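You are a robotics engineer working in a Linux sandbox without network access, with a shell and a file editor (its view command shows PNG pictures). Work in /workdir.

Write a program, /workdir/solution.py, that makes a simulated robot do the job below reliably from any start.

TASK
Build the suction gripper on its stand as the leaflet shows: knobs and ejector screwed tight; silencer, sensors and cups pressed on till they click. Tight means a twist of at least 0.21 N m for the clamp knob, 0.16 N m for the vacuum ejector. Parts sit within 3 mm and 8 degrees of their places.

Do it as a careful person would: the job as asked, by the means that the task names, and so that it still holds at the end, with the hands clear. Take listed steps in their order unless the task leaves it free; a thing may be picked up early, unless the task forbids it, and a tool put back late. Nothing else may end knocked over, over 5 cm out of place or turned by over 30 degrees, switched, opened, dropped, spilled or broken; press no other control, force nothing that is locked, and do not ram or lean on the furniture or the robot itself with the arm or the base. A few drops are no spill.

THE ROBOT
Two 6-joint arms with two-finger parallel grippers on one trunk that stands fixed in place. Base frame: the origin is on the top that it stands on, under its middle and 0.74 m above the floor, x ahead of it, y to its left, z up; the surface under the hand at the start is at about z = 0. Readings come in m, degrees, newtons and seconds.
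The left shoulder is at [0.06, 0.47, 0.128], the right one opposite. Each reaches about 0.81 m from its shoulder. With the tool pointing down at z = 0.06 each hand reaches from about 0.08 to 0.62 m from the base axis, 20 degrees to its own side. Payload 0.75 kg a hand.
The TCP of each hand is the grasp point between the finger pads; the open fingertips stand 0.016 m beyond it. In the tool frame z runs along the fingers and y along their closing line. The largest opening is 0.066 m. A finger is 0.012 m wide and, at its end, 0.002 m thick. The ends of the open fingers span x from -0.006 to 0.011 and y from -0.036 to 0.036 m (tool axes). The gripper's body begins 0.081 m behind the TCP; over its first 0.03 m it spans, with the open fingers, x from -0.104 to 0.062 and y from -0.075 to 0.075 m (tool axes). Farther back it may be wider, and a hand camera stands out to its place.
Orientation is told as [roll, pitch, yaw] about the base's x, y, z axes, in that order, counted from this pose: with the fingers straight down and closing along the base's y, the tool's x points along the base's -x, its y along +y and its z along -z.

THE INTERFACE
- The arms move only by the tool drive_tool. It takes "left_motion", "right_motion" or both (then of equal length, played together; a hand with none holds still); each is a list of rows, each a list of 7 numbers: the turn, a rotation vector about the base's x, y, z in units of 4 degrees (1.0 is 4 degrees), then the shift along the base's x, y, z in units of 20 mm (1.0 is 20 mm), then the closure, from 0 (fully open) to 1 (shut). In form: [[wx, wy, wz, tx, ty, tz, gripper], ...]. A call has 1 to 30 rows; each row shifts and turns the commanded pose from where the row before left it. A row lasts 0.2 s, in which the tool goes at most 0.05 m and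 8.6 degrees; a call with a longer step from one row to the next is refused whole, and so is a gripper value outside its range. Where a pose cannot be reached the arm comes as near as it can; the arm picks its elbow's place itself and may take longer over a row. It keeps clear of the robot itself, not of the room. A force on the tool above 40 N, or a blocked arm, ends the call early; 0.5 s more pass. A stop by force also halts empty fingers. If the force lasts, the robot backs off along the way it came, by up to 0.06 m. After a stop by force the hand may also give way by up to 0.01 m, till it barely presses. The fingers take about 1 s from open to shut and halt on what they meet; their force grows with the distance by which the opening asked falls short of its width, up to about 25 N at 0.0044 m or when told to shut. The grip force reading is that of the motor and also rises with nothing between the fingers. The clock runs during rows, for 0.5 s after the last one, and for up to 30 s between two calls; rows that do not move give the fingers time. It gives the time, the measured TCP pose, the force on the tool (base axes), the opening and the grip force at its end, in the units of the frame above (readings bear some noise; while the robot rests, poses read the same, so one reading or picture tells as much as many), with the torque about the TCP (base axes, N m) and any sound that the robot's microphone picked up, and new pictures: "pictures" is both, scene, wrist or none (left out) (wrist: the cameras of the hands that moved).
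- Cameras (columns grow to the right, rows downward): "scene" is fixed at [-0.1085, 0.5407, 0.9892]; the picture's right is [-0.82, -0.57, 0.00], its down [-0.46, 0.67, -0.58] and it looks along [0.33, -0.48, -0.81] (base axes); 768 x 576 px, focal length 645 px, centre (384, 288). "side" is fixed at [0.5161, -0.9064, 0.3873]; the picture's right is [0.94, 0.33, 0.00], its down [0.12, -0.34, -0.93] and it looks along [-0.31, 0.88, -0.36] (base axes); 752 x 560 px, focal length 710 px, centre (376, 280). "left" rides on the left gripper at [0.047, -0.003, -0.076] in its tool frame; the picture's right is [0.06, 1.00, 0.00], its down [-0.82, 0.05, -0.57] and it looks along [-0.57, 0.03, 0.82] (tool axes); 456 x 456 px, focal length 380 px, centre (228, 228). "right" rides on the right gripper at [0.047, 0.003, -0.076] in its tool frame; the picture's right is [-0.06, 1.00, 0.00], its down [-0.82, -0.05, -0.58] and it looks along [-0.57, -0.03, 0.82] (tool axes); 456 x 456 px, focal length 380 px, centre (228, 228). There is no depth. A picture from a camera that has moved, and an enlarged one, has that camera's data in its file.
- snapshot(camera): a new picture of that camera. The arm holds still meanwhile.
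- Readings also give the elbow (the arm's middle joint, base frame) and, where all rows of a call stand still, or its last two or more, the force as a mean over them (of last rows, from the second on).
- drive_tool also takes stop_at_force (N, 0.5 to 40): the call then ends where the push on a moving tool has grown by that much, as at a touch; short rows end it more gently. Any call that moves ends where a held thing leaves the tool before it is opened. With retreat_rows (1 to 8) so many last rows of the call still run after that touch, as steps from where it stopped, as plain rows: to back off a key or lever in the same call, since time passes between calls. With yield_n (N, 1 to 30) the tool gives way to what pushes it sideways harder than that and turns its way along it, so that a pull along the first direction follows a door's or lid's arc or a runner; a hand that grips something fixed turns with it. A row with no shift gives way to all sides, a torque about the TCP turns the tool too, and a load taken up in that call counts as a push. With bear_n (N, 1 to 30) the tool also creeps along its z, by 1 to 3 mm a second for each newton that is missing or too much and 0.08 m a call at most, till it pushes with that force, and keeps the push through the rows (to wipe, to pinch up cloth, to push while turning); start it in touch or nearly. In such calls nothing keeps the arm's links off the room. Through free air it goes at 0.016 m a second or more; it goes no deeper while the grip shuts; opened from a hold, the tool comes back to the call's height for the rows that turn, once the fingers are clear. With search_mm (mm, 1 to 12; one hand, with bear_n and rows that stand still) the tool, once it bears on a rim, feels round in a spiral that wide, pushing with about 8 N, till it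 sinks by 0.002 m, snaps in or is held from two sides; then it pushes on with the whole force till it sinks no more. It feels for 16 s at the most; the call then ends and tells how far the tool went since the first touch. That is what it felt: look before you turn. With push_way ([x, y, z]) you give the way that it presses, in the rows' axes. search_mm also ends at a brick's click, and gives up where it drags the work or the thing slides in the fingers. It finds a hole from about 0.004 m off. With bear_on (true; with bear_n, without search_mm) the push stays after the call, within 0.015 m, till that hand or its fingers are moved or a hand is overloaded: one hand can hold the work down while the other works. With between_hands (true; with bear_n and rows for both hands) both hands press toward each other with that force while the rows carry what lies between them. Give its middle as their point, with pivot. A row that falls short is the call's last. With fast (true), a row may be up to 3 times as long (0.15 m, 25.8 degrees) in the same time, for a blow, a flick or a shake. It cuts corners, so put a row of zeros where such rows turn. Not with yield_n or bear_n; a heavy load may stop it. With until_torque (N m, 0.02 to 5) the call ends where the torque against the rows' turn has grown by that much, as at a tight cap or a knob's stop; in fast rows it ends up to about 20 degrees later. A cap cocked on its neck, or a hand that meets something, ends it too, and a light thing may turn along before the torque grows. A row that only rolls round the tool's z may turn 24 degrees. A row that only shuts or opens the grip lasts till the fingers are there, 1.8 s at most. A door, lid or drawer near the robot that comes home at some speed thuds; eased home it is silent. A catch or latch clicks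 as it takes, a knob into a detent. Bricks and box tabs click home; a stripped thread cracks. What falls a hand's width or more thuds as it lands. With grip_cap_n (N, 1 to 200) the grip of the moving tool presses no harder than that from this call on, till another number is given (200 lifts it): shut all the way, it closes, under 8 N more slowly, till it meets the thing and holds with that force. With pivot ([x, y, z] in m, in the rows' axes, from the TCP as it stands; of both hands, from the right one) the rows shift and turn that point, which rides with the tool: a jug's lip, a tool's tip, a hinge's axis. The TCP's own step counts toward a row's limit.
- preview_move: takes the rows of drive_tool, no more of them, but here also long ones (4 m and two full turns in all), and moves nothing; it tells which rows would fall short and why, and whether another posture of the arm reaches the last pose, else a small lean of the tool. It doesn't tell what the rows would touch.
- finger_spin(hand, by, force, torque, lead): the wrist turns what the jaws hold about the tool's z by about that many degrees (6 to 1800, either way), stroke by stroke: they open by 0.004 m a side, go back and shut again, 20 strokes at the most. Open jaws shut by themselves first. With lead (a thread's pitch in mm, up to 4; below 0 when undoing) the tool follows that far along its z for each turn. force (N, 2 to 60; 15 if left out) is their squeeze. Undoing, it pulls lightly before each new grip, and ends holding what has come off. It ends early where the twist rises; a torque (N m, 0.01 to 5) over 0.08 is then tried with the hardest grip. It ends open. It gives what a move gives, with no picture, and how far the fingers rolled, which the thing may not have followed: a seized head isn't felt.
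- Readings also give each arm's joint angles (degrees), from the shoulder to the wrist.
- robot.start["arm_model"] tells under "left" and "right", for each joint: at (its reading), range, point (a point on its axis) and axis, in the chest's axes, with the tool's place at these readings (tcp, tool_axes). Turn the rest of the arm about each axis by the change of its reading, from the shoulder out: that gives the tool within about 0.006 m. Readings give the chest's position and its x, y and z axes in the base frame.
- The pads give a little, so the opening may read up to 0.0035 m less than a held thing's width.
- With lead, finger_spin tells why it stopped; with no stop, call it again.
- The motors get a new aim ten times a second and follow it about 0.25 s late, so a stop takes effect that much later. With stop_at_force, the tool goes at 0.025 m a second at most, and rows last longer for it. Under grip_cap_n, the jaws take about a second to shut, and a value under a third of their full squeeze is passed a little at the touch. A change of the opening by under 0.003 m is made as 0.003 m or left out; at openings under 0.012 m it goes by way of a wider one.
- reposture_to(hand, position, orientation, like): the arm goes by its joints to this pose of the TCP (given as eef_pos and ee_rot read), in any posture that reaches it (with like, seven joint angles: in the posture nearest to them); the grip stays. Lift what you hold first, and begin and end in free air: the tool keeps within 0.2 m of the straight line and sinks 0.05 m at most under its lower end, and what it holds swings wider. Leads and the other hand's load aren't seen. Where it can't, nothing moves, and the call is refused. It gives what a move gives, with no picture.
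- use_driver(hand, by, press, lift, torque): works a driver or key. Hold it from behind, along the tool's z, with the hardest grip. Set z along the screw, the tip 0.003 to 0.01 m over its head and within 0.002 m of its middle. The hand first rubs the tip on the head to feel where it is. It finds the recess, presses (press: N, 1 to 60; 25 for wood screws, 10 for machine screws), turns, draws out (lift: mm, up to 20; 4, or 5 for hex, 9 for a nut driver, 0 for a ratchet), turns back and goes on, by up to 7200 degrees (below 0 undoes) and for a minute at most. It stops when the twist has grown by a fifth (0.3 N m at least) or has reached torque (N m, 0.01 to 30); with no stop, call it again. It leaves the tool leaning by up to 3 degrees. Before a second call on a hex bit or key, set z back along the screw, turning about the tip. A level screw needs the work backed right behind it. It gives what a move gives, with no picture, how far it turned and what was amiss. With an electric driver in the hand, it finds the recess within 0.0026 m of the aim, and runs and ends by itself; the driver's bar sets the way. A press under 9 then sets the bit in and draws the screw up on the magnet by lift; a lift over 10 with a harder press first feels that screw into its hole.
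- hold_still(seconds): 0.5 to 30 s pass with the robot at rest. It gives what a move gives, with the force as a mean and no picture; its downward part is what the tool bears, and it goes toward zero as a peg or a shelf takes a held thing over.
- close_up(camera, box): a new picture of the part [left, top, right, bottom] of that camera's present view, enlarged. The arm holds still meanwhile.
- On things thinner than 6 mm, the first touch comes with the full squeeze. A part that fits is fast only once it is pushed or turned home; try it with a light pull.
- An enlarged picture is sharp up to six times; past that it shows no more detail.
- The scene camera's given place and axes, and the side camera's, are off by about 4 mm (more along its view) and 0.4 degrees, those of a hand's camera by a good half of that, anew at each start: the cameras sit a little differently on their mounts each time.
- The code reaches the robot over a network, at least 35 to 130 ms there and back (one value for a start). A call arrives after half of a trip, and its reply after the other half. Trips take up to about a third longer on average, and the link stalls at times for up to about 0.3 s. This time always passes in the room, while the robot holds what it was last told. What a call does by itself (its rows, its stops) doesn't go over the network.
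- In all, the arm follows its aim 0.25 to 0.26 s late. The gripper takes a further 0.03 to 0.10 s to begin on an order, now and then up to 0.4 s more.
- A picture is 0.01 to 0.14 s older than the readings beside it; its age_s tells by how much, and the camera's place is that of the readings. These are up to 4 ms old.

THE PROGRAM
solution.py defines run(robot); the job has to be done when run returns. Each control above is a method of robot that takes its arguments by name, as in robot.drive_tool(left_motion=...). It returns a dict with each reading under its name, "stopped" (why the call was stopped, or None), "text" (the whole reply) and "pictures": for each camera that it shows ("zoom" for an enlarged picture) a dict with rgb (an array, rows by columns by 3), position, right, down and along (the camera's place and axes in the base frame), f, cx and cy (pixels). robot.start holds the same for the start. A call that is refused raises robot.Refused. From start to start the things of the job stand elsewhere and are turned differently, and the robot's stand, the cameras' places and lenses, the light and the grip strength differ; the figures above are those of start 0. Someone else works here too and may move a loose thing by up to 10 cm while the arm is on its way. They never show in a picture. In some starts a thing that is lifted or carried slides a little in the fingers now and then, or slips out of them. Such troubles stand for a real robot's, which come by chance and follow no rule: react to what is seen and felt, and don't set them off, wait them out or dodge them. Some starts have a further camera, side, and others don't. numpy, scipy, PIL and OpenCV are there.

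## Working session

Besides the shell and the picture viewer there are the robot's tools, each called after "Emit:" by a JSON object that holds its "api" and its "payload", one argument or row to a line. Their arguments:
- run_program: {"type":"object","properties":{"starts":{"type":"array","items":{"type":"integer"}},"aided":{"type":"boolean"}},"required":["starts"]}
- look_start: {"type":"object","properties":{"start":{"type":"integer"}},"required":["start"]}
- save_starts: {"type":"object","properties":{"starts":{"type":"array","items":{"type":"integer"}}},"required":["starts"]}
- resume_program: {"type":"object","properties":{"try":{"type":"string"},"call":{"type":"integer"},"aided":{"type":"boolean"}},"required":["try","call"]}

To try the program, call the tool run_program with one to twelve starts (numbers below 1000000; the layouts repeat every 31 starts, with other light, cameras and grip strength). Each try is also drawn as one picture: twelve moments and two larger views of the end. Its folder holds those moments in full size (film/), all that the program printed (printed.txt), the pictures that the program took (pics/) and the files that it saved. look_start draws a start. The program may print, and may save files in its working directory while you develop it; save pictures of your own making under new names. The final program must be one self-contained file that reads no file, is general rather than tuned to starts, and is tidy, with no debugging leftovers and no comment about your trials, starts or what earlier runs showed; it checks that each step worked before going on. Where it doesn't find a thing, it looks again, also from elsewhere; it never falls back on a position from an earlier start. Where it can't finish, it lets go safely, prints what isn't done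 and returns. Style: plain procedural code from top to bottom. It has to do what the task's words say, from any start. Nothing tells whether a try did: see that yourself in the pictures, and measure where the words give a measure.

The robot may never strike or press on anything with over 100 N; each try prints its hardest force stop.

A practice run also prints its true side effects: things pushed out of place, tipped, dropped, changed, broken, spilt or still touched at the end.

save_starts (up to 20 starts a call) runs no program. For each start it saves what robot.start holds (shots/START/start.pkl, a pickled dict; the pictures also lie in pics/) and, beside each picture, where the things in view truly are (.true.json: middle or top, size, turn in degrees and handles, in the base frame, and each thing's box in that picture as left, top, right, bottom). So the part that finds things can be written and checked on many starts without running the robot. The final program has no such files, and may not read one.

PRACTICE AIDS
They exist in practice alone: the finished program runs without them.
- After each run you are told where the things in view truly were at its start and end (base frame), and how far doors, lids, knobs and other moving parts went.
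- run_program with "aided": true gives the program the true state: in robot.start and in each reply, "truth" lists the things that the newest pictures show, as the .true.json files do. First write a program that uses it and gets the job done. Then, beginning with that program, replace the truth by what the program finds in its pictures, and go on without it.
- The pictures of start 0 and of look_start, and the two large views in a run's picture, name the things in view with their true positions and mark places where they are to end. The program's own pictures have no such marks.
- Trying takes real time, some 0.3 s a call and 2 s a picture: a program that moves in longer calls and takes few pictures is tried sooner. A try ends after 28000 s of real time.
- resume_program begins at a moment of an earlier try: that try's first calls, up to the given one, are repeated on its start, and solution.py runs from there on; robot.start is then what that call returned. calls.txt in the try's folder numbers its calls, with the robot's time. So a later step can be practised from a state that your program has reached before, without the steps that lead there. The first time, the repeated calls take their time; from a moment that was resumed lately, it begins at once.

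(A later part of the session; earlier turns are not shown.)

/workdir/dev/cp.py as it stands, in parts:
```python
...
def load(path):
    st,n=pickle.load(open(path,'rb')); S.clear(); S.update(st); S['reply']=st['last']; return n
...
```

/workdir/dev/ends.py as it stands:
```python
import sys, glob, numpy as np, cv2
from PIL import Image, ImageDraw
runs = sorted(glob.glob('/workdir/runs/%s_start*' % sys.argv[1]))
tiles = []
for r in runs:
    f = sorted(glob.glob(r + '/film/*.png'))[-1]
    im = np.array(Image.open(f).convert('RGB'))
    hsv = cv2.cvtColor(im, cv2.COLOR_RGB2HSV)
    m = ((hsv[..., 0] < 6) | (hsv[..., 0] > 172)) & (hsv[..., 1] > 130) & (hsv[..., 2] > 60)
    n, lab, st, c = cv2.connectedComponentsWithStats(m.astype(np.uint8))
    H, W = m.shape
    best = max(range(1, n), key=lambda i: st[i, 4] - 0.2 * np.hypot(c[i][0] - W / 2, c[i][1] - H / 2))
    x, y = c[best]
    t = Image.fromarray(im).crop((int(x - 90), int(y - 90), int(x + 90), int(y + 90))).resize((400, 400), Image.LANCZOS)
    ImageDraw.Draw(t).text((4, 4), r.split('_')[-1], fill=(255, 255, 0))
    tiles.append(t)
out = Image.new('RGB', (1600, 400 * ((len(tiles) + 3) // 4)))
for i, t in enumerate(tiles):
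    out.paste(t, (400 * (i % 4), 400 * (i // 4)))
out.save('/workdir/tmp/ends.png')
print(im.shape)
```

Emit:
{"api": "run_program", "payload": {
  "starts": [253,255,257,259,260,263,267,269,271,272,273,278]
}}

```text
start 253: the program ran to its end; ended at 1276 s after 821 calls; force stops 1, the hardest at 41 N; side effects: none; picture: runs/036_start253/film.png
truly, at the start (base frame, m): tool spine middle [0.369, 0.338, 0.023], turned -157.0 degrees; cross arm middle [0.345, 0.189, 0.025], turned -29.0 degrees; stem spring middle [0.418, -0.204, 0.013], turned 108.0 degrees; stem spring middle [0.383, -0.211, 0.013], turned 11.0 degrees; cross arm middle [0.145, -0.04, 0.025], turned 164.0 degrees; stem spring middle [0.462, -0.369, 0.013], turned 25.0 degrees; stem spring middle [0.178, -0.185, 0.013], turned -66.0 degrees; clamp knob middle [0.181, 0.313, 0.01], turned -52.0 degrees; pan sensor middle [0.219, -0.241, 0.008], turned 59.0 degrees; suction cup middle [0.18, -0.3, 0.012], turned -95.0 degrees; suction cup middle [0.349, -0.33, 0.026], turned -164.0 degrees; clamp knob middle [0.483, -0.07, 0.01], turned 92.0 degrees; pan sensor middle [0.443, -0.257, 0.008], turned -20.0 degrees; suction cup middle [0.186, -0.437, 0.012], turned -57.0 degrees; suction cup middle [0.376, -0.508, 0.012], turned 115.0 degrees; vacuum ejector middle [0.222, -0.119, 0.014], turned -82.0 degrees
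truly, at the end (base frame, m): tool spine middle [0.32, -0.04, 0.059], turned -91.0 degrees; cross arm middle [0.322, 0.045, 0.081], turned 89.0 degrees; stem spring middle [0.376, -0.126, 0.085], turned 97.0 degrees; stem spring middle [0.261, -0.123, 0.085], turned -17.0 degrees; cross arm middle [0.319, -0.125, 0.081], turned 89.0 degrees; stem spring middle [0.379, 0.044, 0.085], turned -70.0 degrees; stem spring middle [0.264, 0.046, 0.085], turned -9.0 degrees; clamp knob middle [0.321, 0.045, 0.078], turned -79.0 degrees; pan sensor middle [0.319, -0.084, 0.072], turned 162.0 degrees; suction cup middle [0.38, 0.044, 0.111], turned 112.0 degrees; suction cup middle [0.377, -0.126, 0.111], turned -121.0 degrees; clamp knob middle [0.319, -0.125, 0.078], turned 40.0 degrees; pan sensor middle [0.321, 0.004, 0.072], turned 161.0 degrees; suction cup middle [0.261, -0.124, 0.111], turned -14.0 degrees; suction cup middle [0.264, 0.046, 0.111], turned -69.0 degrees; vacuum ejector middle [0.32, -0.04, 0.075], turned 3.0 degrees
Trouble: the right arm was stopped: stopped in row 2 (right hand): the force on the tool passed its limit at 41 N (the readings are from after the stop); the commanded pose is now the measured one
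The gripper is built.

start 255: the program ran to its end; ended at 1444 s after 877 calls; force stops 0; side effects: none; picture: runs/036_start255/film.png
truly, at the start (base frame, m): tool spine middle [0.225, 0.241, 0.023], turned -173.0 degrees; cross arm middle [0.546, 0.351, 0.025], turned 91.0 degrees; stem spring middle [0.163, -0.082, 0.013], turned -147.0 degrees; stem spring middle [0.282, -0.202, 0.027], turned 60.0 degrees; cross arm middle [0.402, 0.429, 0.025], turned -1.0 degrees; stem spring middle [0.203, -0.149, 0.013], turned 92.0 degrees; stem spring middle [0.31, -0.102, 0.013], turned 71.0 degrees; clamp knob middle [0.315, 0.517, 0.01], turned 6.0 degrees; pan sensor middle [0.38, -0.108, 0.008], turned 174.0 degrees; suction cup middle [0.295, -0.418, 0.012], turned 51.0 degrees; suction cup middle [0.439, -0.166, 0.013], turned -172.0 degrees; clamp knob middle [0.155, 0.107, 0.01], turned 136.0 degrees; pan sensor middle [0.194, -0.305, 0.008], turned 134.0 degrees; suction cup middle [0.188, -0.028, 0.012], turned 77.0 degrees; suction cup middle [0.322, -0.255, 0.026], turned -70.0 degrees; vacuum ejector middle [0.266, 0.08, 0.026], turned 21.0 degrees
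truly, at the end (base frame, m): tool spine middle [0.32, 0.06, 0.059], turned 90.0 degrees; cross arm middle [0.32, -0.025, 0.081], turned 90.0 degrees; stem spring middle [0.378, 0.145, 0.085], turned -114.0 degrees; stem spring middle [0.377, -0.024, 0.085], turned 168.0 degrees; cross arm middle [0.32, 0.145, 0.081], turned 90.0 degrees; stem spring middle [0.263, 0.145, 0.085], turned -102.0 degrees; stem spring middle [0.262, -0.025, 0.085], turned 60.0 degrees; clamp knob middle [0.32, 0.145, 0.078], turned -79.0 degrees; pan sensor middle [0.32, 0.016, 0.072], turned -165.0 degrees; suction cup middle [0.262, 0.145, 0.111], turned -47.0 degrees; suction cup middle [0.378, -0.024, 0.111], turned -23.0 degrees; clamp knob middle [0.32, -0.025, 0.078], turned 159.0 degrees; pan sensor middle [0.32, 0.104, 0.072], turned -165.0 degrees; suction cup middle [0.262, -0.025, 0.111], turned 111.0 degrees; suction cup middle [0.378, 0.146, 0.111], turned 158.0 degrees; vacuum ejector middle [0.32, 0.06, 0.075], turned -27.0 degrees
The gripper is built.

start 257: the program ran to its end; ended at 1363 s after 845 calls; force stops 0; side effects: none; picture: runs/036_start257/film.png
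truly, at the start (base frame, m): tool spine middle [0.123, 0.304, 0.023], turned 47.0 degrees; cross arm middle [0.365, 0.131, 0.025], turned -128.0 degrees; stem spring middle [0.288, 0.05, 0.025], turned -81.0 degrees; stem spring middle [0.5, -0.358, 0.013], turned 155.0 degrees; cross arm middle [0.515, 0.247, 0.025], turned 66.0 degrees; stem spring middle [0.177, -0.401, 0.013], turned -23.0 degrees; stem spring middle [0.398, -0.209, 0.013], turned -28.0 degrees; clamp knob middle [0.138, 0.025, 0.01], turned -169.0 degrees; pan sensor middle [0.251, -0.207, 0.008], turned 102.0 degrees; suction cup middle [0.333, -0.236, 0.026], turned -111.0 degrees; suction cup middle [0.176, -0.065, 0.012], turned 17.0 degrees; clamp knob middle [0.307, 0.269, 0.01], turned -24.0 degrees; pan sensor middle [0.118, -0.325, 0.008], turned -98.0 degrees; suction cup middle [0.302, -0.504, 0.012], turned -12.0 degrees; suction cup middle [0.3, -0.329, 0.026], turned -112.0 degrees; vacuum ejector middle [0.468, -0.3, 0.014], turned 106.0 degrees
truly, at the end (base frame, m): tool spine middle [0.32, -0.04, 0.059], turned -90.0 degrees; cross arm middle [0.321, 0.045, 0.081], turned -90.0 degrees; stem spring middle [0.378, 0.045, 0.085], turned 20.0 degrees; stem spring middle [0.264, 0.046, 0.085], turned 138.0 degrees; cross arm middle [0.32, -0.124, 0.081], turned 90.0 degrees; stem spring middle [0.262, -0.124, 0.085], turned -5.0 degrees; stem spring middle [0.377, -0.124, 0.085], turned -73.0 degrees; clamp knob middle [0.319, -0.125, 0.078], turned 142.0 degrees; pan sensor middle [0.32, 0.004, 0.072], turned -176.0 degrees; suction cup middle [0.262, -0.125, 0.111], turned -83.0 degrees; suction cup middle [0.379, 0.045, 0.111], turned 43.0 degrees; clamp knob middle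 [0.321, 0.045, 0.078], turned -80.0 degrees; pan sensor middle [0.32, -0.084, 0.072], turned 165.0 degrees; suction cup middle [0.378, -0.124, 0.111], turned 49.0 degrees; suction cup middle [0.263, 0.046, 0.111], turned -173.0 degrees; vacuum ejector middle [0.32, -0.04, 0.075], turned -6.0 degrees
The gripper is built.

start 259: the program ran to its end; ended at 1389 s after 871 calls; force stops 0; side effects: none; picture: runs/036_start259/film.png
truly, at the start (base frame, m): tool spine middle [0.313, 0.342, 0.023], turned -79.0 degrees; cross arm middle [0.457, 0.162, 0.025], turned 6.0 degrees; stem spring middle [0.301, 0.006, 0.025], turned -55.0 degrees; stem spring middle [0.219, -0.093, 0.013], turned 144.0 degrees; cross arm middle [0.215, 0.303, 0.025], turned 176.0 degrees; stem spring middle [0.443, -0.324, 0.013], turned -161.0 degrees; stem spring middle [0.369, -0.384, 0.013], turned -65.0 degrees; clamp knob middle [0.474, 0.381, 0.01], turned -144.0 degrees; pan sensor middle [0.162, -0.1, 0.008], turned -13.0 degrees; suction cup middle [0.193, -0.028, 0.012], turned 62.0 degrees; suction cup middle [0.179, -0.381, 0.012], turned 99.0 degrees; clamp knob middle [0.445, 0.32, 0.01], turned 131.0 degrees; pan sensor middle [0.432, -0.283, 0.008], turned 100.0 degrees; suction cup middle [0.32, -0.159, 0.026], turned -74.0 degrees; suction cup middle [0.196, -0.144, 0.012], turned -86.0 degrees; vacuum ejector middle [0.274, -0.385, 0.014], turned -2.0 degrees
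truly, at the end (base frame, m): tool spine middle [0.32, 0.06, 0.059], turned -89.0 degrees; cross arm middle [0.321, -0.025, 0.081], turned 92.0 degrees; stem spring middle [0.377, 0.145, 0.085], turned 14.0 degrees; stem spring middle [0.262, 0.144, 0.085], turned 10.0 degrees; cross arm middle [0.319, 0.145, 0.081], turned -89.0 degrees; stem spring middle [0.379, -0.023, 0.085], turned -107.0 degrees; stem spring middle [0.264, -0.027, 0.085], turned -82.0 degrees; clamp knob middle [0.319, 0.145, 0.078], turned 176.0 degrees; pan sensor middle [0.319, 0.104, 0.072], turned -149.0 degrees; suction cup middle [0.377, 0.146, 0.111], turned 32.0 degrees; suction cup middle [0.263, -0.027, 0.111], turned 117.0 degrees; clamp knob middle [0.321, -0.025, 0.078], turned 102.0 degrees; pan sensor middle [0.321, 0.016, 0.072], turned 178.0 degrees; suction cup middle [0.379, -0.023, 0.111], turned 76.0 degrees; suction cup middle [0.261, 0.144, 0.111], turned 83.0 degrees; vacuum ejector middle [0.32, 0.06, 0.075], turned 7.0 degrees
The gripper is built.

start 260: the program ran to its end; ended at 1413 s after 934 calls; force stops 0; side effects: none; picture: runs/036_start260/film.png
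truly, at the start (base frame, m): tool spine middle [0.123, 0.277, 0.023], turned -42.0 degrees; cross arm middle [0.418, 0.16, 0.025], turned -109.0 degrees; stem spring middle [0.177, -0.457, 0.013], turned 130.0 degrees; stem spring middle [0.206, -0.193, 0.013], turned 135.0 degrees; cross arm middle [0.43, 0.388, 0.025], turned -168.0 degrees; stem spring middle [0.445, -0.329, 0.013], turned 130.0 degrees; stem spring middle [0.166, -0.392, 0.013], turned 146.0 degrees; clamp knob middle [0.195, 0.104, 0.01], turned 102.0 degrees; pan sensor middle [0.312, -0.19, 0.008], turned -131.0 degrees; suction cup middle [0.284, -0.294, 0.026], turned 94.0 degrees; suction cup middle [0.359, -0.071, 0.024], turned 89.0 degrees; clamp knob middle [0.456, 0.266, 0.01], turned 86.0 degrees; pan sensor middle [0.485, -0.319, 0.008], turned 119.0 degrees; suction cup middle [0.165, -0.339, 0.012], turned 98.0 degrees; suction cup middle [0.206, -0.277, 0.012], turned -49.0 degrees; vacuum ejector middle [0.351, -0.257, 0.028], turned -16.0 degrees
truly, at the end (base frame, m): tool spine middle [0.32, -0.04, 0.059], turned 89.0 degrees; cross arm middle [0.319, -0.125, 0.081], turned 89.0 degrees; stem spring middle [0.262, -0.123, 0.085], turned -178.0 degrees; stem spring middle [0.264, 0.045, 0.085], turned -134.0 degrees; cross arm middle [0.321, 0.045, 0.081], turned 90.0 degrees; stem spring middle [0.379, 0.045, 0.085], turned 38.0 degrees; stem spring middle [0.377, -0.125, 0.085], turned 138.0 degrees; clamp knob middle [0.319, -0.125, 0.078], turned 39.0 degrees; pan sensor middle [0.319, -0.084, 0.072], turned 154.0 degrees; suction cup middle [0.377, -0.125, 0.111], turned 92.0 degrees; suction cup middle [0.379, 0.045, 0.111], turned 40.0 degrees; clamp knob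 middle [0.321, 0.045, 0.078], turned 37.0 degrees; pan sensor middle [0.321, 0.004, 0.072], turned -173.0 degrees; suction cup middle [0.263, 0.045, 0.111], turned 25.0 degrees; suction cup middle [0.261, -0.124, 0.111], turned -35.0 degrees; vacuum ejector middle [0.32, -0.04, 0.075], turned -45.0 degrees
Trouble: the cross arm slipped out of the hand
The gripper is built.

start 263: the program ran to its end; ended at 1565 s after 986 calls; force stops 0; side effects: none; picture: runs/036_start263/film.png
truly, at the start (base frame, m): tool spine middle [0.239, 0.282, 0.023], turned -170.0 degrees; cross arm middle [0.426, 0.248, 0.025], turned -140.0 degrees; stem spring middle [0.453, -0.131, 0.013], turned -16.0 degrees; stem spring middle [0.179, -0.037, 0.013], turned 90.0 degrees; cross arm middle [0.365, 0.432, 0.025], turned -10.0 degrees; stem spring middle [0.351, -0.234, 0.027], turned 177.0 degrees; stem spring middle [0.47, -0.197, 0.013], turned 82.0 degrees; clamp knob middle [0.299, 0.446, 0.01], turned 68.0 degrees; pan sensor middle [0.11, -0.213, 0.008], turned 92.0 degrees; suction cup middle [0.422, -0.026, 0.012], turned 64.0 degrees; suction cup middle [0.188, 0.143, 0.012], turned 22.0 degrees; clamp knob middle [0.526, 0.412, 0.01], turned 102.0 degrees; pan sensor middle [0.073, -0.147, 0.008], turned 85.0 degrees; suction cup middle [0.281, -0.37, 0.012], turned -44.0 degrees; suction cup middle [0.188, -0.087, 0.012], turned 49.0 degrees; vacuum ejector middle [0.211, 0.007, 0.014], turned 71.0 degrees
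truly, at the end (base frame, m): tool spine middle [0.32, 0.11, 0.059], turned 91.0 degrees; cross arm middle [0.319, 0.195, 0.081], turned -89.0 degrees; stem spring middle [0.263, 0.025, 0.085], turned 33.0 degrees; stem spring middle [0.377, 0.196, 0.085], turned 131.0 degrees; cross arm middle [0.321, 0.025, 0.081], turned -90.0 degrees; stem spring middle [0.262, 0.194, 0.085], turned 43.0 degrees; stem spring middle [0.378, 0.025, 0.085], turned 16.0 degrees; clamp knob middle [0.319, 0.195, 0.078], turned -5.0 degrees; pan sensor middle [0.319, 0.154, 0.072], turned -152.0 degrees; suction cup middle [0.261, 0.194, 0.111], turned 76.0 degrees; suction cup middle [0.263, 0.025, 0.111], turned 109.0 degrees; clamp knob middle [0.321, 0.025, 0.078], turned -18.0 degrees; pan sensor middle [0.32, 0.066, 0.072], turned -5.0 degrees; suction cup middle [0.379, 0.026, 0.111], turned -166.0 degrees; suction cup middle [0.377, 0.196, 0.111], turned 81.0 degrees; vacuum ejector middle [0.32, 0.11, 0.075], turned -177.0 degrees
Trouble: the cup does not go on its seat
The gripper is built.

start 267: the program ran to its end; ended at 1222 s after 811 calls; force stops 0; side effects: none; picture: runs/036_start267/film.png
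truly, at the start (base frame, m): tool spine middle [0.383, 0.323, 0.023], turned -33.0 degrees; cross arm middle [0.113, 0.294, 0.025], turned 7.0 degrees; stem spring middle [0.491, -0.382, 0.013], turned 177.0 degrees; stem spring middle [0.337, -0.49, 0.013], turned -48.0 degrees; cross arm middle [0.37, 0.191, 0.025], turned -111.0 degrees; stem spring middle [0.306, -0.436, 0.027], turned -93.0 degrees; stem spring middle [0.39, -0.007, 0.025], turned 81.0 degrees; clamp knob middle [0.245, 0.131, 0.01], turned 77.0 degrees; pan sensor middle [0.211, -0.335, 0.008], turned -80.0 degrees; suction cup middle [0.376, -0.35, 0.026], turned -42.0 degrees; suction cup middle [0.256, -0.177, 0.014], turned -5.0 degrees; clamp knob middle [0.181, 0.193, 0.01], turned -69.0 degrees; pan sensor middle [0.466, -0.151, 0.008], turned -148.0 degrees; suction cup middle [0.29, -0.078, 0.024], turned -46.0 degrees; suction cup middle [0.328, -0.199, 0.012], turned -125.0 degrees; vacuum ejector middle [0.449, -0.333, 0.014], turned 163.0 degrees
truly, at the end (base frame, m): tool spine middle [0.32, -0.04, 0.059], turned -90.0 degrees; cross arm middle [0.319, 0.045, 0.081], turned 90.0 degrees; stem spring middle [0.262, 0.045, 0.085], turned 165.0 degrees; stem spring middle [0.377, 0.045, 0.085], turned -126.0 degrees; cross arm middle [0.32, -0.125, 0.081], turned 91.0 degrees; stem spring middle [0.378, -0.124, 0.085], turned -51.0 degrees; stem spring middle [0.263, -0.125, 0.085], turned 56.0 degrees; clamp knob middle [0.32, -0.125, 0.078], turned -34.0 degrees; pan sensor middle [0.32, 0.004, 0.072], turned -163.0 degrees; suction cup middle [0.261, 0.045, 0.111], turned 106.0 degrees; suction cup middle [0.262, -0.126, 0.111], turned -38.0 degrees; clamp knob middle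 [0.319, 0.045, 0.078], turned -78.0 degrees; pan sensor middle [0.32, -0.084, 0.072], turned -178.0 degrees; suction cup middle [0.377, 0.045, 0.111], turned -5.0 degrees; suction cup middle [0.378, -0.124, 0.111], turned -152.0 degrees; vacuum ejector middle [0.32, -0.04, 0.075], turned 111.0 degrees
The gripper is built.

start 269: the program ran to its end; ended at 1370 s after 901 calls; force stops 0; side effects: none; picture: runs/036_start269/film.png
truly, at the start (base frame, m): tool spine middle [0.206, 0.344, 0.023], turned 5.0 degrees; cross arm middle [0.419, 0.185, 0.025], turned 180.0 degrees; stem spring middle [0.452, -0.44, 0.013], turned 23.0 degrees; stem spring middle [0.505, -0.373, 0.013], turned -169.0 degrees; cross arm middle [0.555, 0.276, 0.025], turned 174.0 degrees; stem spring middle [0.169, -0.099, 0.013], turned -157.0 degrees; stem spring middle [0.381, -0.364, 0.027], turned -61.0 degrees; clamp knob middle [0.333, 0.151, 0.01], turned 176.0 degrees; pan sensor middle [0.066, -0.278, 0.008], turned 113.0 degrees; suction cup middle [0.044, -0.238, 0.012], turned -94.0 degrees; suction cup middle [0.145, -0.016, 0.013], turned 19.0 degrees; clamp knob middle [0.23, 0.187, 0.01], turned 92.0 degrees; pan sensor middle [0.336, -0.201, 0.008], turned 165.0 degrees; suction cup middle [0.323, -0.152, 0.024], turned 100.0 degrees; suction cup middle [0.369, -0.258, 0.026], turned 167.0 degrees; vacuum ejector middle [0.181, -0.015, 0.014], turned -35.0 degrees
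truly, at the end (base frame, m): tool spine middle [0.32, -0.04, 0.059], turned 90.0 degrees; cross arm middle [0.32, 0.045, 0.081], turned -90.0 degrees; stem spring middle [0.378, -0.124, 0.085], turned 64.0 degrees; stem spring middle [0.263, -0.125, 0.085], turned -120.0 degrees; cross arm middle [0.32, -0.125, 0.081], turned -90.0 degrees; stem spring middle [0.377, 0.045, 0.085], turned 25.0 degrees; stem spring middle [0.262, 0.044, 0.085], turned 91.0 degrees; clamp knob middle [0.321, -0.125, 0.078], turned -39.0 degrees; pan sensor middle [0.32, -0.084, 0.072], turned 155.0 degrees; suction cup middle [0.378, 0.045, 0.111], turned 39.0 degrees; suction cup middle [0.262, -0.126, 0.111], turned 159.0 degrees; clamp knob middle [0.319, 0.045, 0.078], turned 102.0 degrees; pan sensor middle [0.32, 0.004, 0.072], turned 178.0 degrees; suction cup middle [0.378, -0.125, 0.111], turned 41.0 degrees; suction cup middle [0.262, 0.044, 0.111], turned 103.0 degrees; vacuum ejector middle [0.32, -0.04, 0.075], turned 161.0 degrees
The gripper is built.

start 271: the program ran to its end; ended at 1449 s after 937 calls; force stops 0; side effects: none; picture: runs/036_start271/film.png
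truly, at the start (base frame, m): tool spine middle [0.583, 0.243, 0.023], turned -8.0 degrees; cross arm middle [0.464, 0.415, 0.025], turned -13.0 degrees; stem spring middle [0.287, -0.103, 0.025], turned -144.0 degrees; stem spring middle [0.36, 0.054, 0.025], turned 150.0 degrees; cross arm middle [0.415, 0.152, 0.025], turned 89.0 degrees; stem spring middle [0.498, -0.362, 0.013], turned -42.0 degrees; stem spring middle [0.474, -0.251, 0.013], turned -178.0 degrees; clamp knob middle [0.11, -0.021, 0.01], turned -153.0 degrees; pan sensor middle [0.212, -0.324, 0.008], turned 159.0 degrees; suction cup middle [0.22, 0.036, 0.012], turned 72.0 degrees; suction cup middle [0.406, -0.476, 0.012], turned -139.0 degrees; clamp knob middle [0.405, 0.274, 0.01], turned 51.0 degrees; pan sensor middle [0.125, -0.154, 0.008], turned -146.0 degrees; suction cup middle [0.338, -0.277, 0.026], turned -169.0 degrees; suction cup middle [0.214, -0.467, 0.013], turned -22.0 degrees; vacuum ejector middle [0.44, -0.076, 0.014], turned -156.0 degrees
truly, at the end (base frame, m): tool spine middle [0.32, -0.04, 0.059], turned -91.0 degrees; cross arm middle [0.319, -0.125, 0.081], turned -90.0 degrees; stem spring middle [0.263, 0.046, 0.085], turned -143.0 degrees; stem spring middle [0.378, 0.044, 0.085], turned 102.0 degrees; cross arm middle [0.321, 0.045, 0.081], turned 89.0 degrees; stem spring middle [0.376, -0.125, 0.085], turned -13.0 degrees; stem spring middle [0.261, -0.124, 0.085], turned -175.0 degrees; clamp knob middle [0.319, -0.125, 0.078], turned 161.0 degrees; pan sensor middle [0.319, -0.084, 0.072], turned -179.0 degrees; suction cup middle [0.379, 0.044, 0.111], turned -49.0 degrees; suction cup middle [0.377, -0.125, 0.111], turned -19.0 degrees; clamp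 knob middle [0.321, 0.045, 0.078], turned -20.0 degrees; pan sensor middle [0.321, 0.004, 0.072], turned 178.0 degrees; suction cup middle [0.263, 0.046, 0.111], turned 117.0 degrees; suction cup middle [0.261, -0.124, 0.111], turned 114.0 degrees; vacuum ejector middle [0.32, -0.04, 0.075], turned -176.0 degrees
The gripper is built.

start 272: the program ran to its end; ended at 1709 s after 1048 calls; force stops 1, the hardest at 41 N; side effects: none; picture: runs/036_start272/film.png
truly, at the start (base frame, m): tool spine middle [0.113, 0.317, 0.023], turned -15.0 degrees; cross arm middle [0.451, 0.204, 0.025], turned -18.0 degrees; stem spring middle [0.46, -0.163, 0.008], turned -95.0 degrees; stem spring middle [0.31, -0.154, 0.027], turned 145.0 degrees; cross arm middle [0.389, 0.519, 0.025], turned -79.0 degrees; stem spring middle [0.206, -0.2, 0.013], turned -155.0 degrees; stem spring middle [0.256, -0.109, 0.013], turned -169.0 degrees; clamp knob middle [0.381, 0.227, 0.01], turned 62.0 degrees; pan sensor middle [0.145, -0.083, 0.008], turned -5.0 degrees; suction cup middle [0.172, -0.268, 0.012], turned 106.0 degrees; suction cup middle [0.352, -0.311, 0.026], turned 67.0 degrees; clamp knob middle [0.489, 0.315, 0.01], turned -115.0 degrees; pan sensor middle [0.478, -0.089, 0.008], turned -174.0 degrees; suction cup middle [0.195, -0.408, 0.012], turned -111.0 degrees; suction cup middle [0.223, -0.036, 0.013], turned -39.0 degrees; vacuum ejector middle [0.505, -0.267, 0.014], turned -30.0 degrees
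truly, at the end (base frame, m): tool spine middle [0.32, 0.06, 0.059], turned 89.0 degrees; cross arm middle [0.319, -0.025, 0.081], turned 90.0 degrees; stem spring middle [0.261, -0.025, 0.085], turned 44.0 degrees; stem spring middle [0.263, 0.145, 0.085], turned -14.0 degrees; cross arm middle [0.321, 0.145, 0.081], turned -90.0 degrees; stem spring middle [0.378, 0.145, 0.085], turned 83.0 degrees; stem spring middle [0.377, -0.025, 0.085], turned 171.0 degrees; clamp knob middle [0.321, 0.145, 0.078], turned 51.0 degrees; pan sensor middle [0.319, 0.016, 0.072], turned 179.0 degrees; suction cup middle [0.263, 0.145, 0.111], turned 139.0 degrees; suction cup middle [0.377, -0.025, 0.111], turned -178.0 degrees; clamp knob middle [0.319, -0.025, 0.078], turned 153.0 degrees; pan sensor middle [0.321, 0.104, 0.072], turned 178.0 degrees; suction cup middle [0.261, -0.025, 0.111], turned -169.0 degrees; suction cup middle [0.379, 0.145, 0.111], turned -10.0 degrees; vacuum ejector middle [0.32, 0.06, 0.075], turned -72.0 degrees
Trouble: the spring could not be picked up
Trouble: a straight move is out of reach
Trouble: the cup does not go on its seat
The gripper is built.

start 273: the program ran to its end; ended at 1479 s after 891 calls; force stops 0; side effects: none; picture: runs/036_start273/film.png
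truly, at the start (base frame, m): tool spine middle [0.226, 0.35, 0.023], turned 88.0 degrees; cross arm middle [0.368, 0.263, 0.025], turned -108.0 degrees; stem spring middle [0.352, -0.288, 0.027], turned 73.0 degrees; stem spring middle [0.165, 0.164, 0.013], turned -164.0 degrees; cross arm middle [0.34, 0.401, 0.025], turned -94.0 degrees; stem spring middle [0.191, -0.351, 0.013], turned -77.0 degrees; stem spring middle [0.256, -0.362, 0.013], turned 25.0 degrees; clamp knob middle [0.504, 0.327, 0.01], turned -117.0 degrees; pan sensor middle [0.389, -0.279, 0.008], turned -118.0 degrees; suction cup middle [0.23, 0.071, 0.024], turned -166.0 degrees; suction cup middle [0.143, -0.325, 0.012], turned 46.0 degrees; clamp knob middle [0.062, 0.306, 0.01], turned -154.0 degrees; pan sensor middle [0.175, -0.266, 0.008], turned 72.0 degrees; suction cup middle [0.138, 0.009, 0.012], turned -30.0 degrees; suction cup middle [0.372, -0.027, 0.012], turned -143.0 degrees; vacuum ejector middle [0.396, -0.135, 0.014], turned -148.0 degrees
truly, at the end (base frame, m): tool spine middle [0.27, 0.11, 0.059], turned 90.0 degrees; cross arm middle [0.27, 0.025, 0.081], turned -90.0 degrees; stem spring middle [0.212, 0.196, 0.085], turned -84.0 degrees; stem spring middle [0.327, 0.195, 0.085], turned 117.0 degrees; cross arm middle [0.27, 0.196, 0.081], turned -90.0 degrees; stem spring middle [0.212, 0.026, 0.085], turned -37.0 degrees; stem spring middle [0.327, 0.025, 0.085], turned 163.0 degrees; clamp knob middle [0.27, 0.025, 0.078], turned 42.0 degrees; pan sensor middle [0.27, 0.154, 0.072], turned -165.0 degrees; suction cup middle [0.328, 0.195, 0.111], turned 151.0 degrees; suction cup middle [0.328, 0.025, 0.111], turned 149.0 degrees; clamp knob middle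 [0.27, 0.195, 0.078], turned -139.0 degrees; pan sensor middle [0.27, 0.066, 0.072], turned 72.0 degrees; suction cup middle [0.212, 0.026, 0.111], turned -51.0 degrees; suction cup middle [0.212, 0.196, 0.111], turned -129.0 degrees; vacuum ejector middle [0.27, 0.11, 0.075], turned -56.0 degrees
The gripper is built.

start 278: the program ran to its end; ended at 1586 s after 971 calls; force stops 0; side effects: none; picture: runs/036_start278/film.png
truly, at the start (base frame, m): tool spine middle [0.233, 0.253, 0.023], turned 170.0 degrees; cross arm middle [0.405, 0.162, 0.025], turned 32.0 degrees; stem spring middle [0.255, -0.172, 0.027], turned 131.0 degrees; stem spring middle [0.348, -0.369, 0.013], turned -111.0 degrees; cross arm middle [0.437, 0.329, 0.025], turned -179.0 degrees; stem spring middle [0.32, -0.042, 0.025], turned 133.0 degrees; stem spring middle [0.264, -0.078, 0.013], turned 147.0 degrees; clamp knob middle [0.372, 0.459, 0.01], turned -80.0 degrees; pan sensor middle [0.101, -0.204, 0.008], turned 56.0 degrees; suction cup middle [0.431, -0.124, 0.012], turned 26.0 degrees; suction cup middle [0.235, 0.14, 0.024], turned 130.0 degrees; clamp knob middle [0.258, 0.379, 0.01], turned -118.0 degrees; pan sensor middle [0.375, -0.052, 0.008], turned 136.0 degrees; suction cup middle [0.306, -0.286, 0.026], turned 142.0 degrees; suction cup middle [0.262, -0.226, 0.026], turned -80.0 degrees; vacuum ejector middle [0.182, -0.409, 0.014], turned 24.0 degrees
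truly, at the end (base frame, m): tool spine middle [0.27, 0.06, 0.059], turned 89.0 degrees; cross arm middle [0.271, 0.145, 0.081], turned 90.0 degrees; stem spring middle [0.213, 0.145, 0.085], turned 17.0 degrees; stem spring middle [0.326, -0.025, 0.085], turned 36.0 degrees; cross arm middle [0.269, -0.025, 0.081], turned -91.0 degrees; stem spring middle [0.328, 0.145, 0.085], turned -156.0 degrees; stem spring middle [0.211, -0.024, 0.085], turned -55.0 degrees; clamp knob middle [0.271, 0.145, 0.078], turned -141.0 degrees; pan sensor middle [0.269, 0.016, 0.072], turned -87.0 degrees; suction cup middle [0.211, -0.024, 0.111], turned -132.0 degrees; suction cup middle [0.329, 0.145, 0.111], turned 101.0 degrees; clamp knob middle [0.269, -0.025, 0.078], turned 160.0 degrees; pan sensor middle [0.271, 0.104, 0.072], turned -89.0 degrees; suction cup middle [0.327, -0.026, 0.111], turned -177.0 degrees; suction cup middle [0.213, 0.146, 0.111], turned 176.0 degrees; vacuum ejector middle [0.27, 0.06, 0.075], turned 179.0 degrees
Trouble: the right arm was stopped: out of reach
Trouble: there is no clear way for the left arm
The gripper is built.
```

```bash
cd /workdir && python3 dev/ends.py 036 && cmp solution.py runs/036_start253/solution.py && echo same; for r in 253 272; do grep -n -i "stop\|force" runs/036_start$r/calls.txt | head; ls runs/036_start$r/film | tr '\n' ' '; done
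```

```text
(400, 640, 3)
same
00_0s.png 01_33s.png 02_100s.png 03_144s.png 04_207s.png 05_288s.png 06_448s.png 07_614s.png 08_768s.png 09_900s.png 10_1111s.png 11_1276s.png 00_0s.png 01_51s.png 02_99s.png 03_159s.png 04_249s.png 05_383s.png 06_587s.png 07_730s.png 08_907s.png 09_1121s.png 10_1380s.png 11_1709s.png 
```

View /workdir/tmp/ends.png

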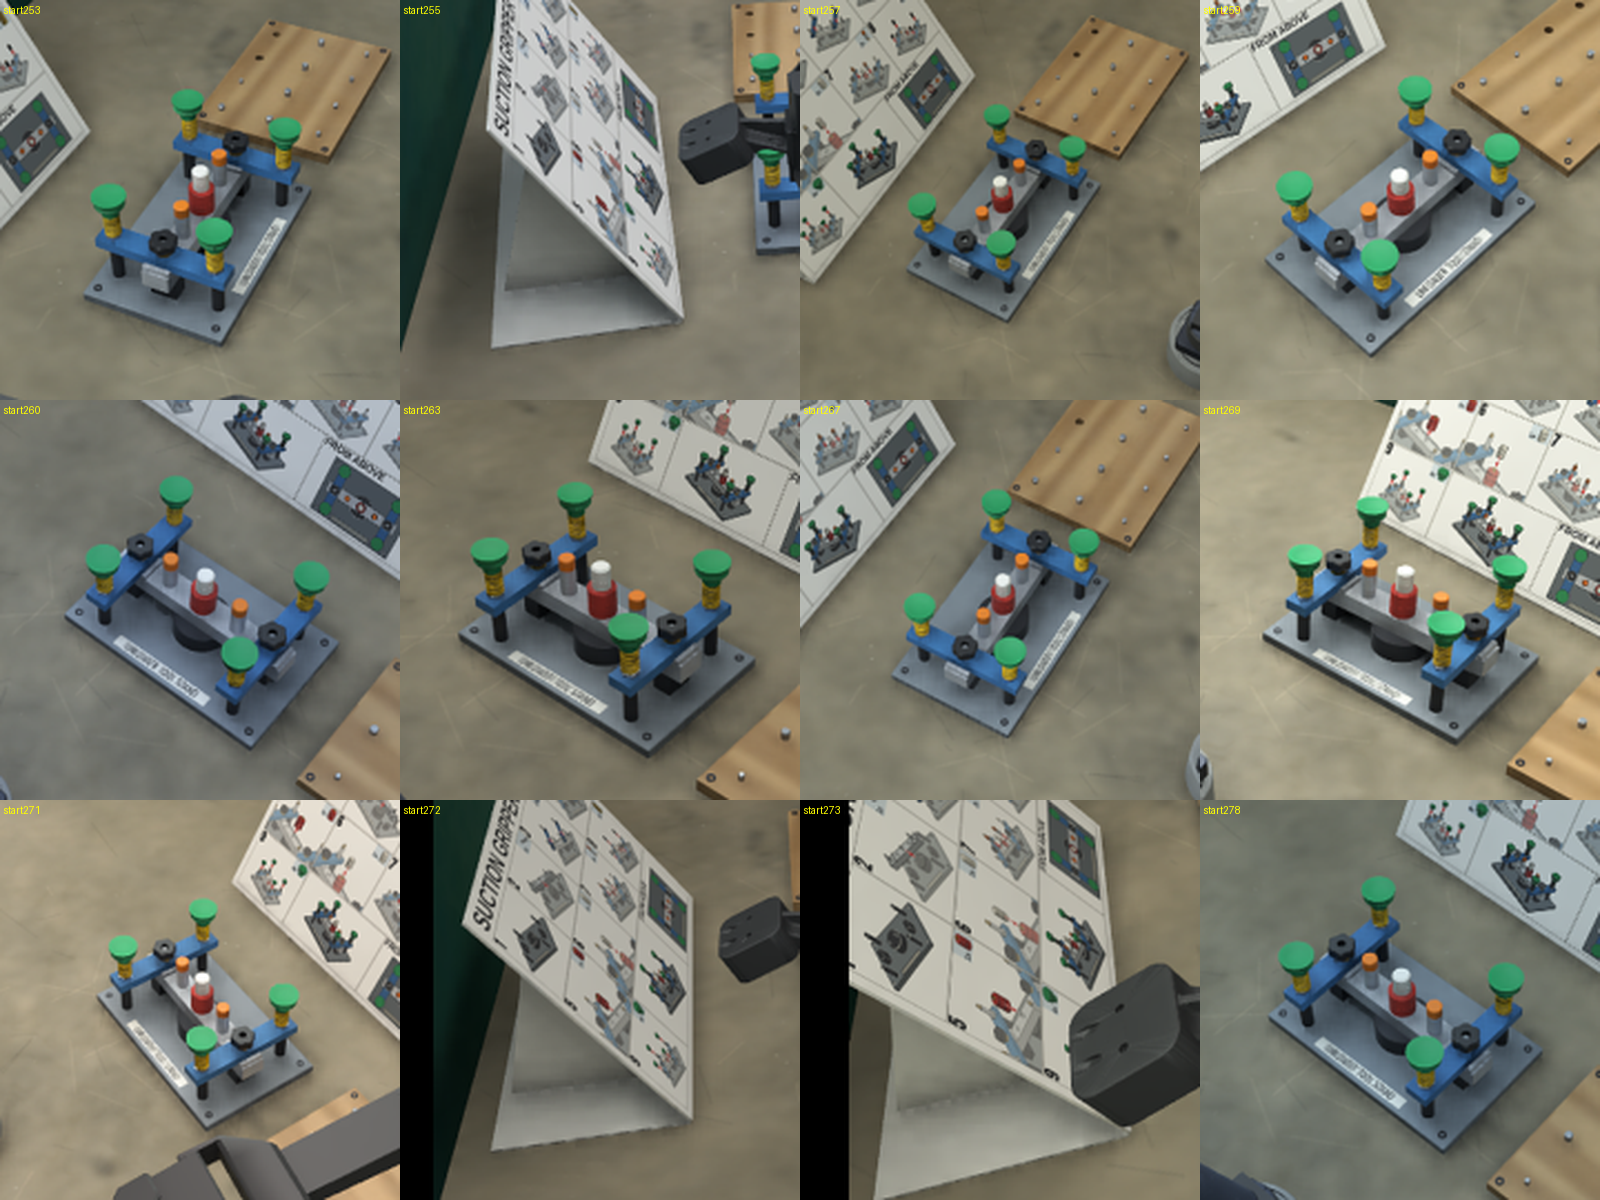

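```bash
cd /workdir && python3 - <<'E'
import glob,os,json,numpy as np
from PIL import Image, ImageDraw
out=Image.new('RGB',(1600,1200))
for row,(run,P) in enumerate((('255',(0.32,0.06,0.095)),('272',(0.32,0.06,0.095)),('273',(0.27,0.11,0.095)))):
    fs=sorted(glob.glob('runs/036_start%s/pics/*.png'%run),key=lambda f:int(os.path.basename(f).split('_')[0]))
    keep=[]
    for f in fs:
        if 'zoom' in f or 'scene' in f or 'side' in f: continue
        j=json.load(open(f.replace('.png','.json')))
        d=np.array(P)-np.array(j['position']); z=d@np.array(j['along'])
        u=j['cx']+j['f']*(d@np.array(j['right']))/z; v=j['cy']+j['f']*(d@np.array(j['down']))/z
        if z>0 and 130<u<330 and 50<v<420: keep.append(f)
    for i,f in enumerate(keep[-4:]):
        t=Image.open(f).convert('RGB'); t.thumbnail((400,400)); ImageDraw.Draw(t).text((4,4),run+' '+os.path.basename(f)+' of '+os.path.basename(fs[-1]),fill=(255,255,0)); out.paste(t,(400*i,400*row))
out.save('tmp/a.png')
fs=sorted(glob.glob('runs/036_start253/pics/*.png'),key=lambda f:int(os.path.basename(f).split('_')[0]))
fs=[f for f in fs if 'right' in f]
print(len(fs))
n=12; s=160
out=Image.new('RGB',(n*s,s*((len(fs)+n-1)//n)))
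for i,f in enumerate(fs):
    t=Image.open(f).convert('RGB'); t.thumbnail((s,s)); ImageDraw.Draw(t).text((4,4),os.path.basename(f)[:-10],fill=(255,255,0)); out.paste(t,(s*(i%n),s*(i//n)))
out.save('tmp/b.png')
E
```

```text
150
```

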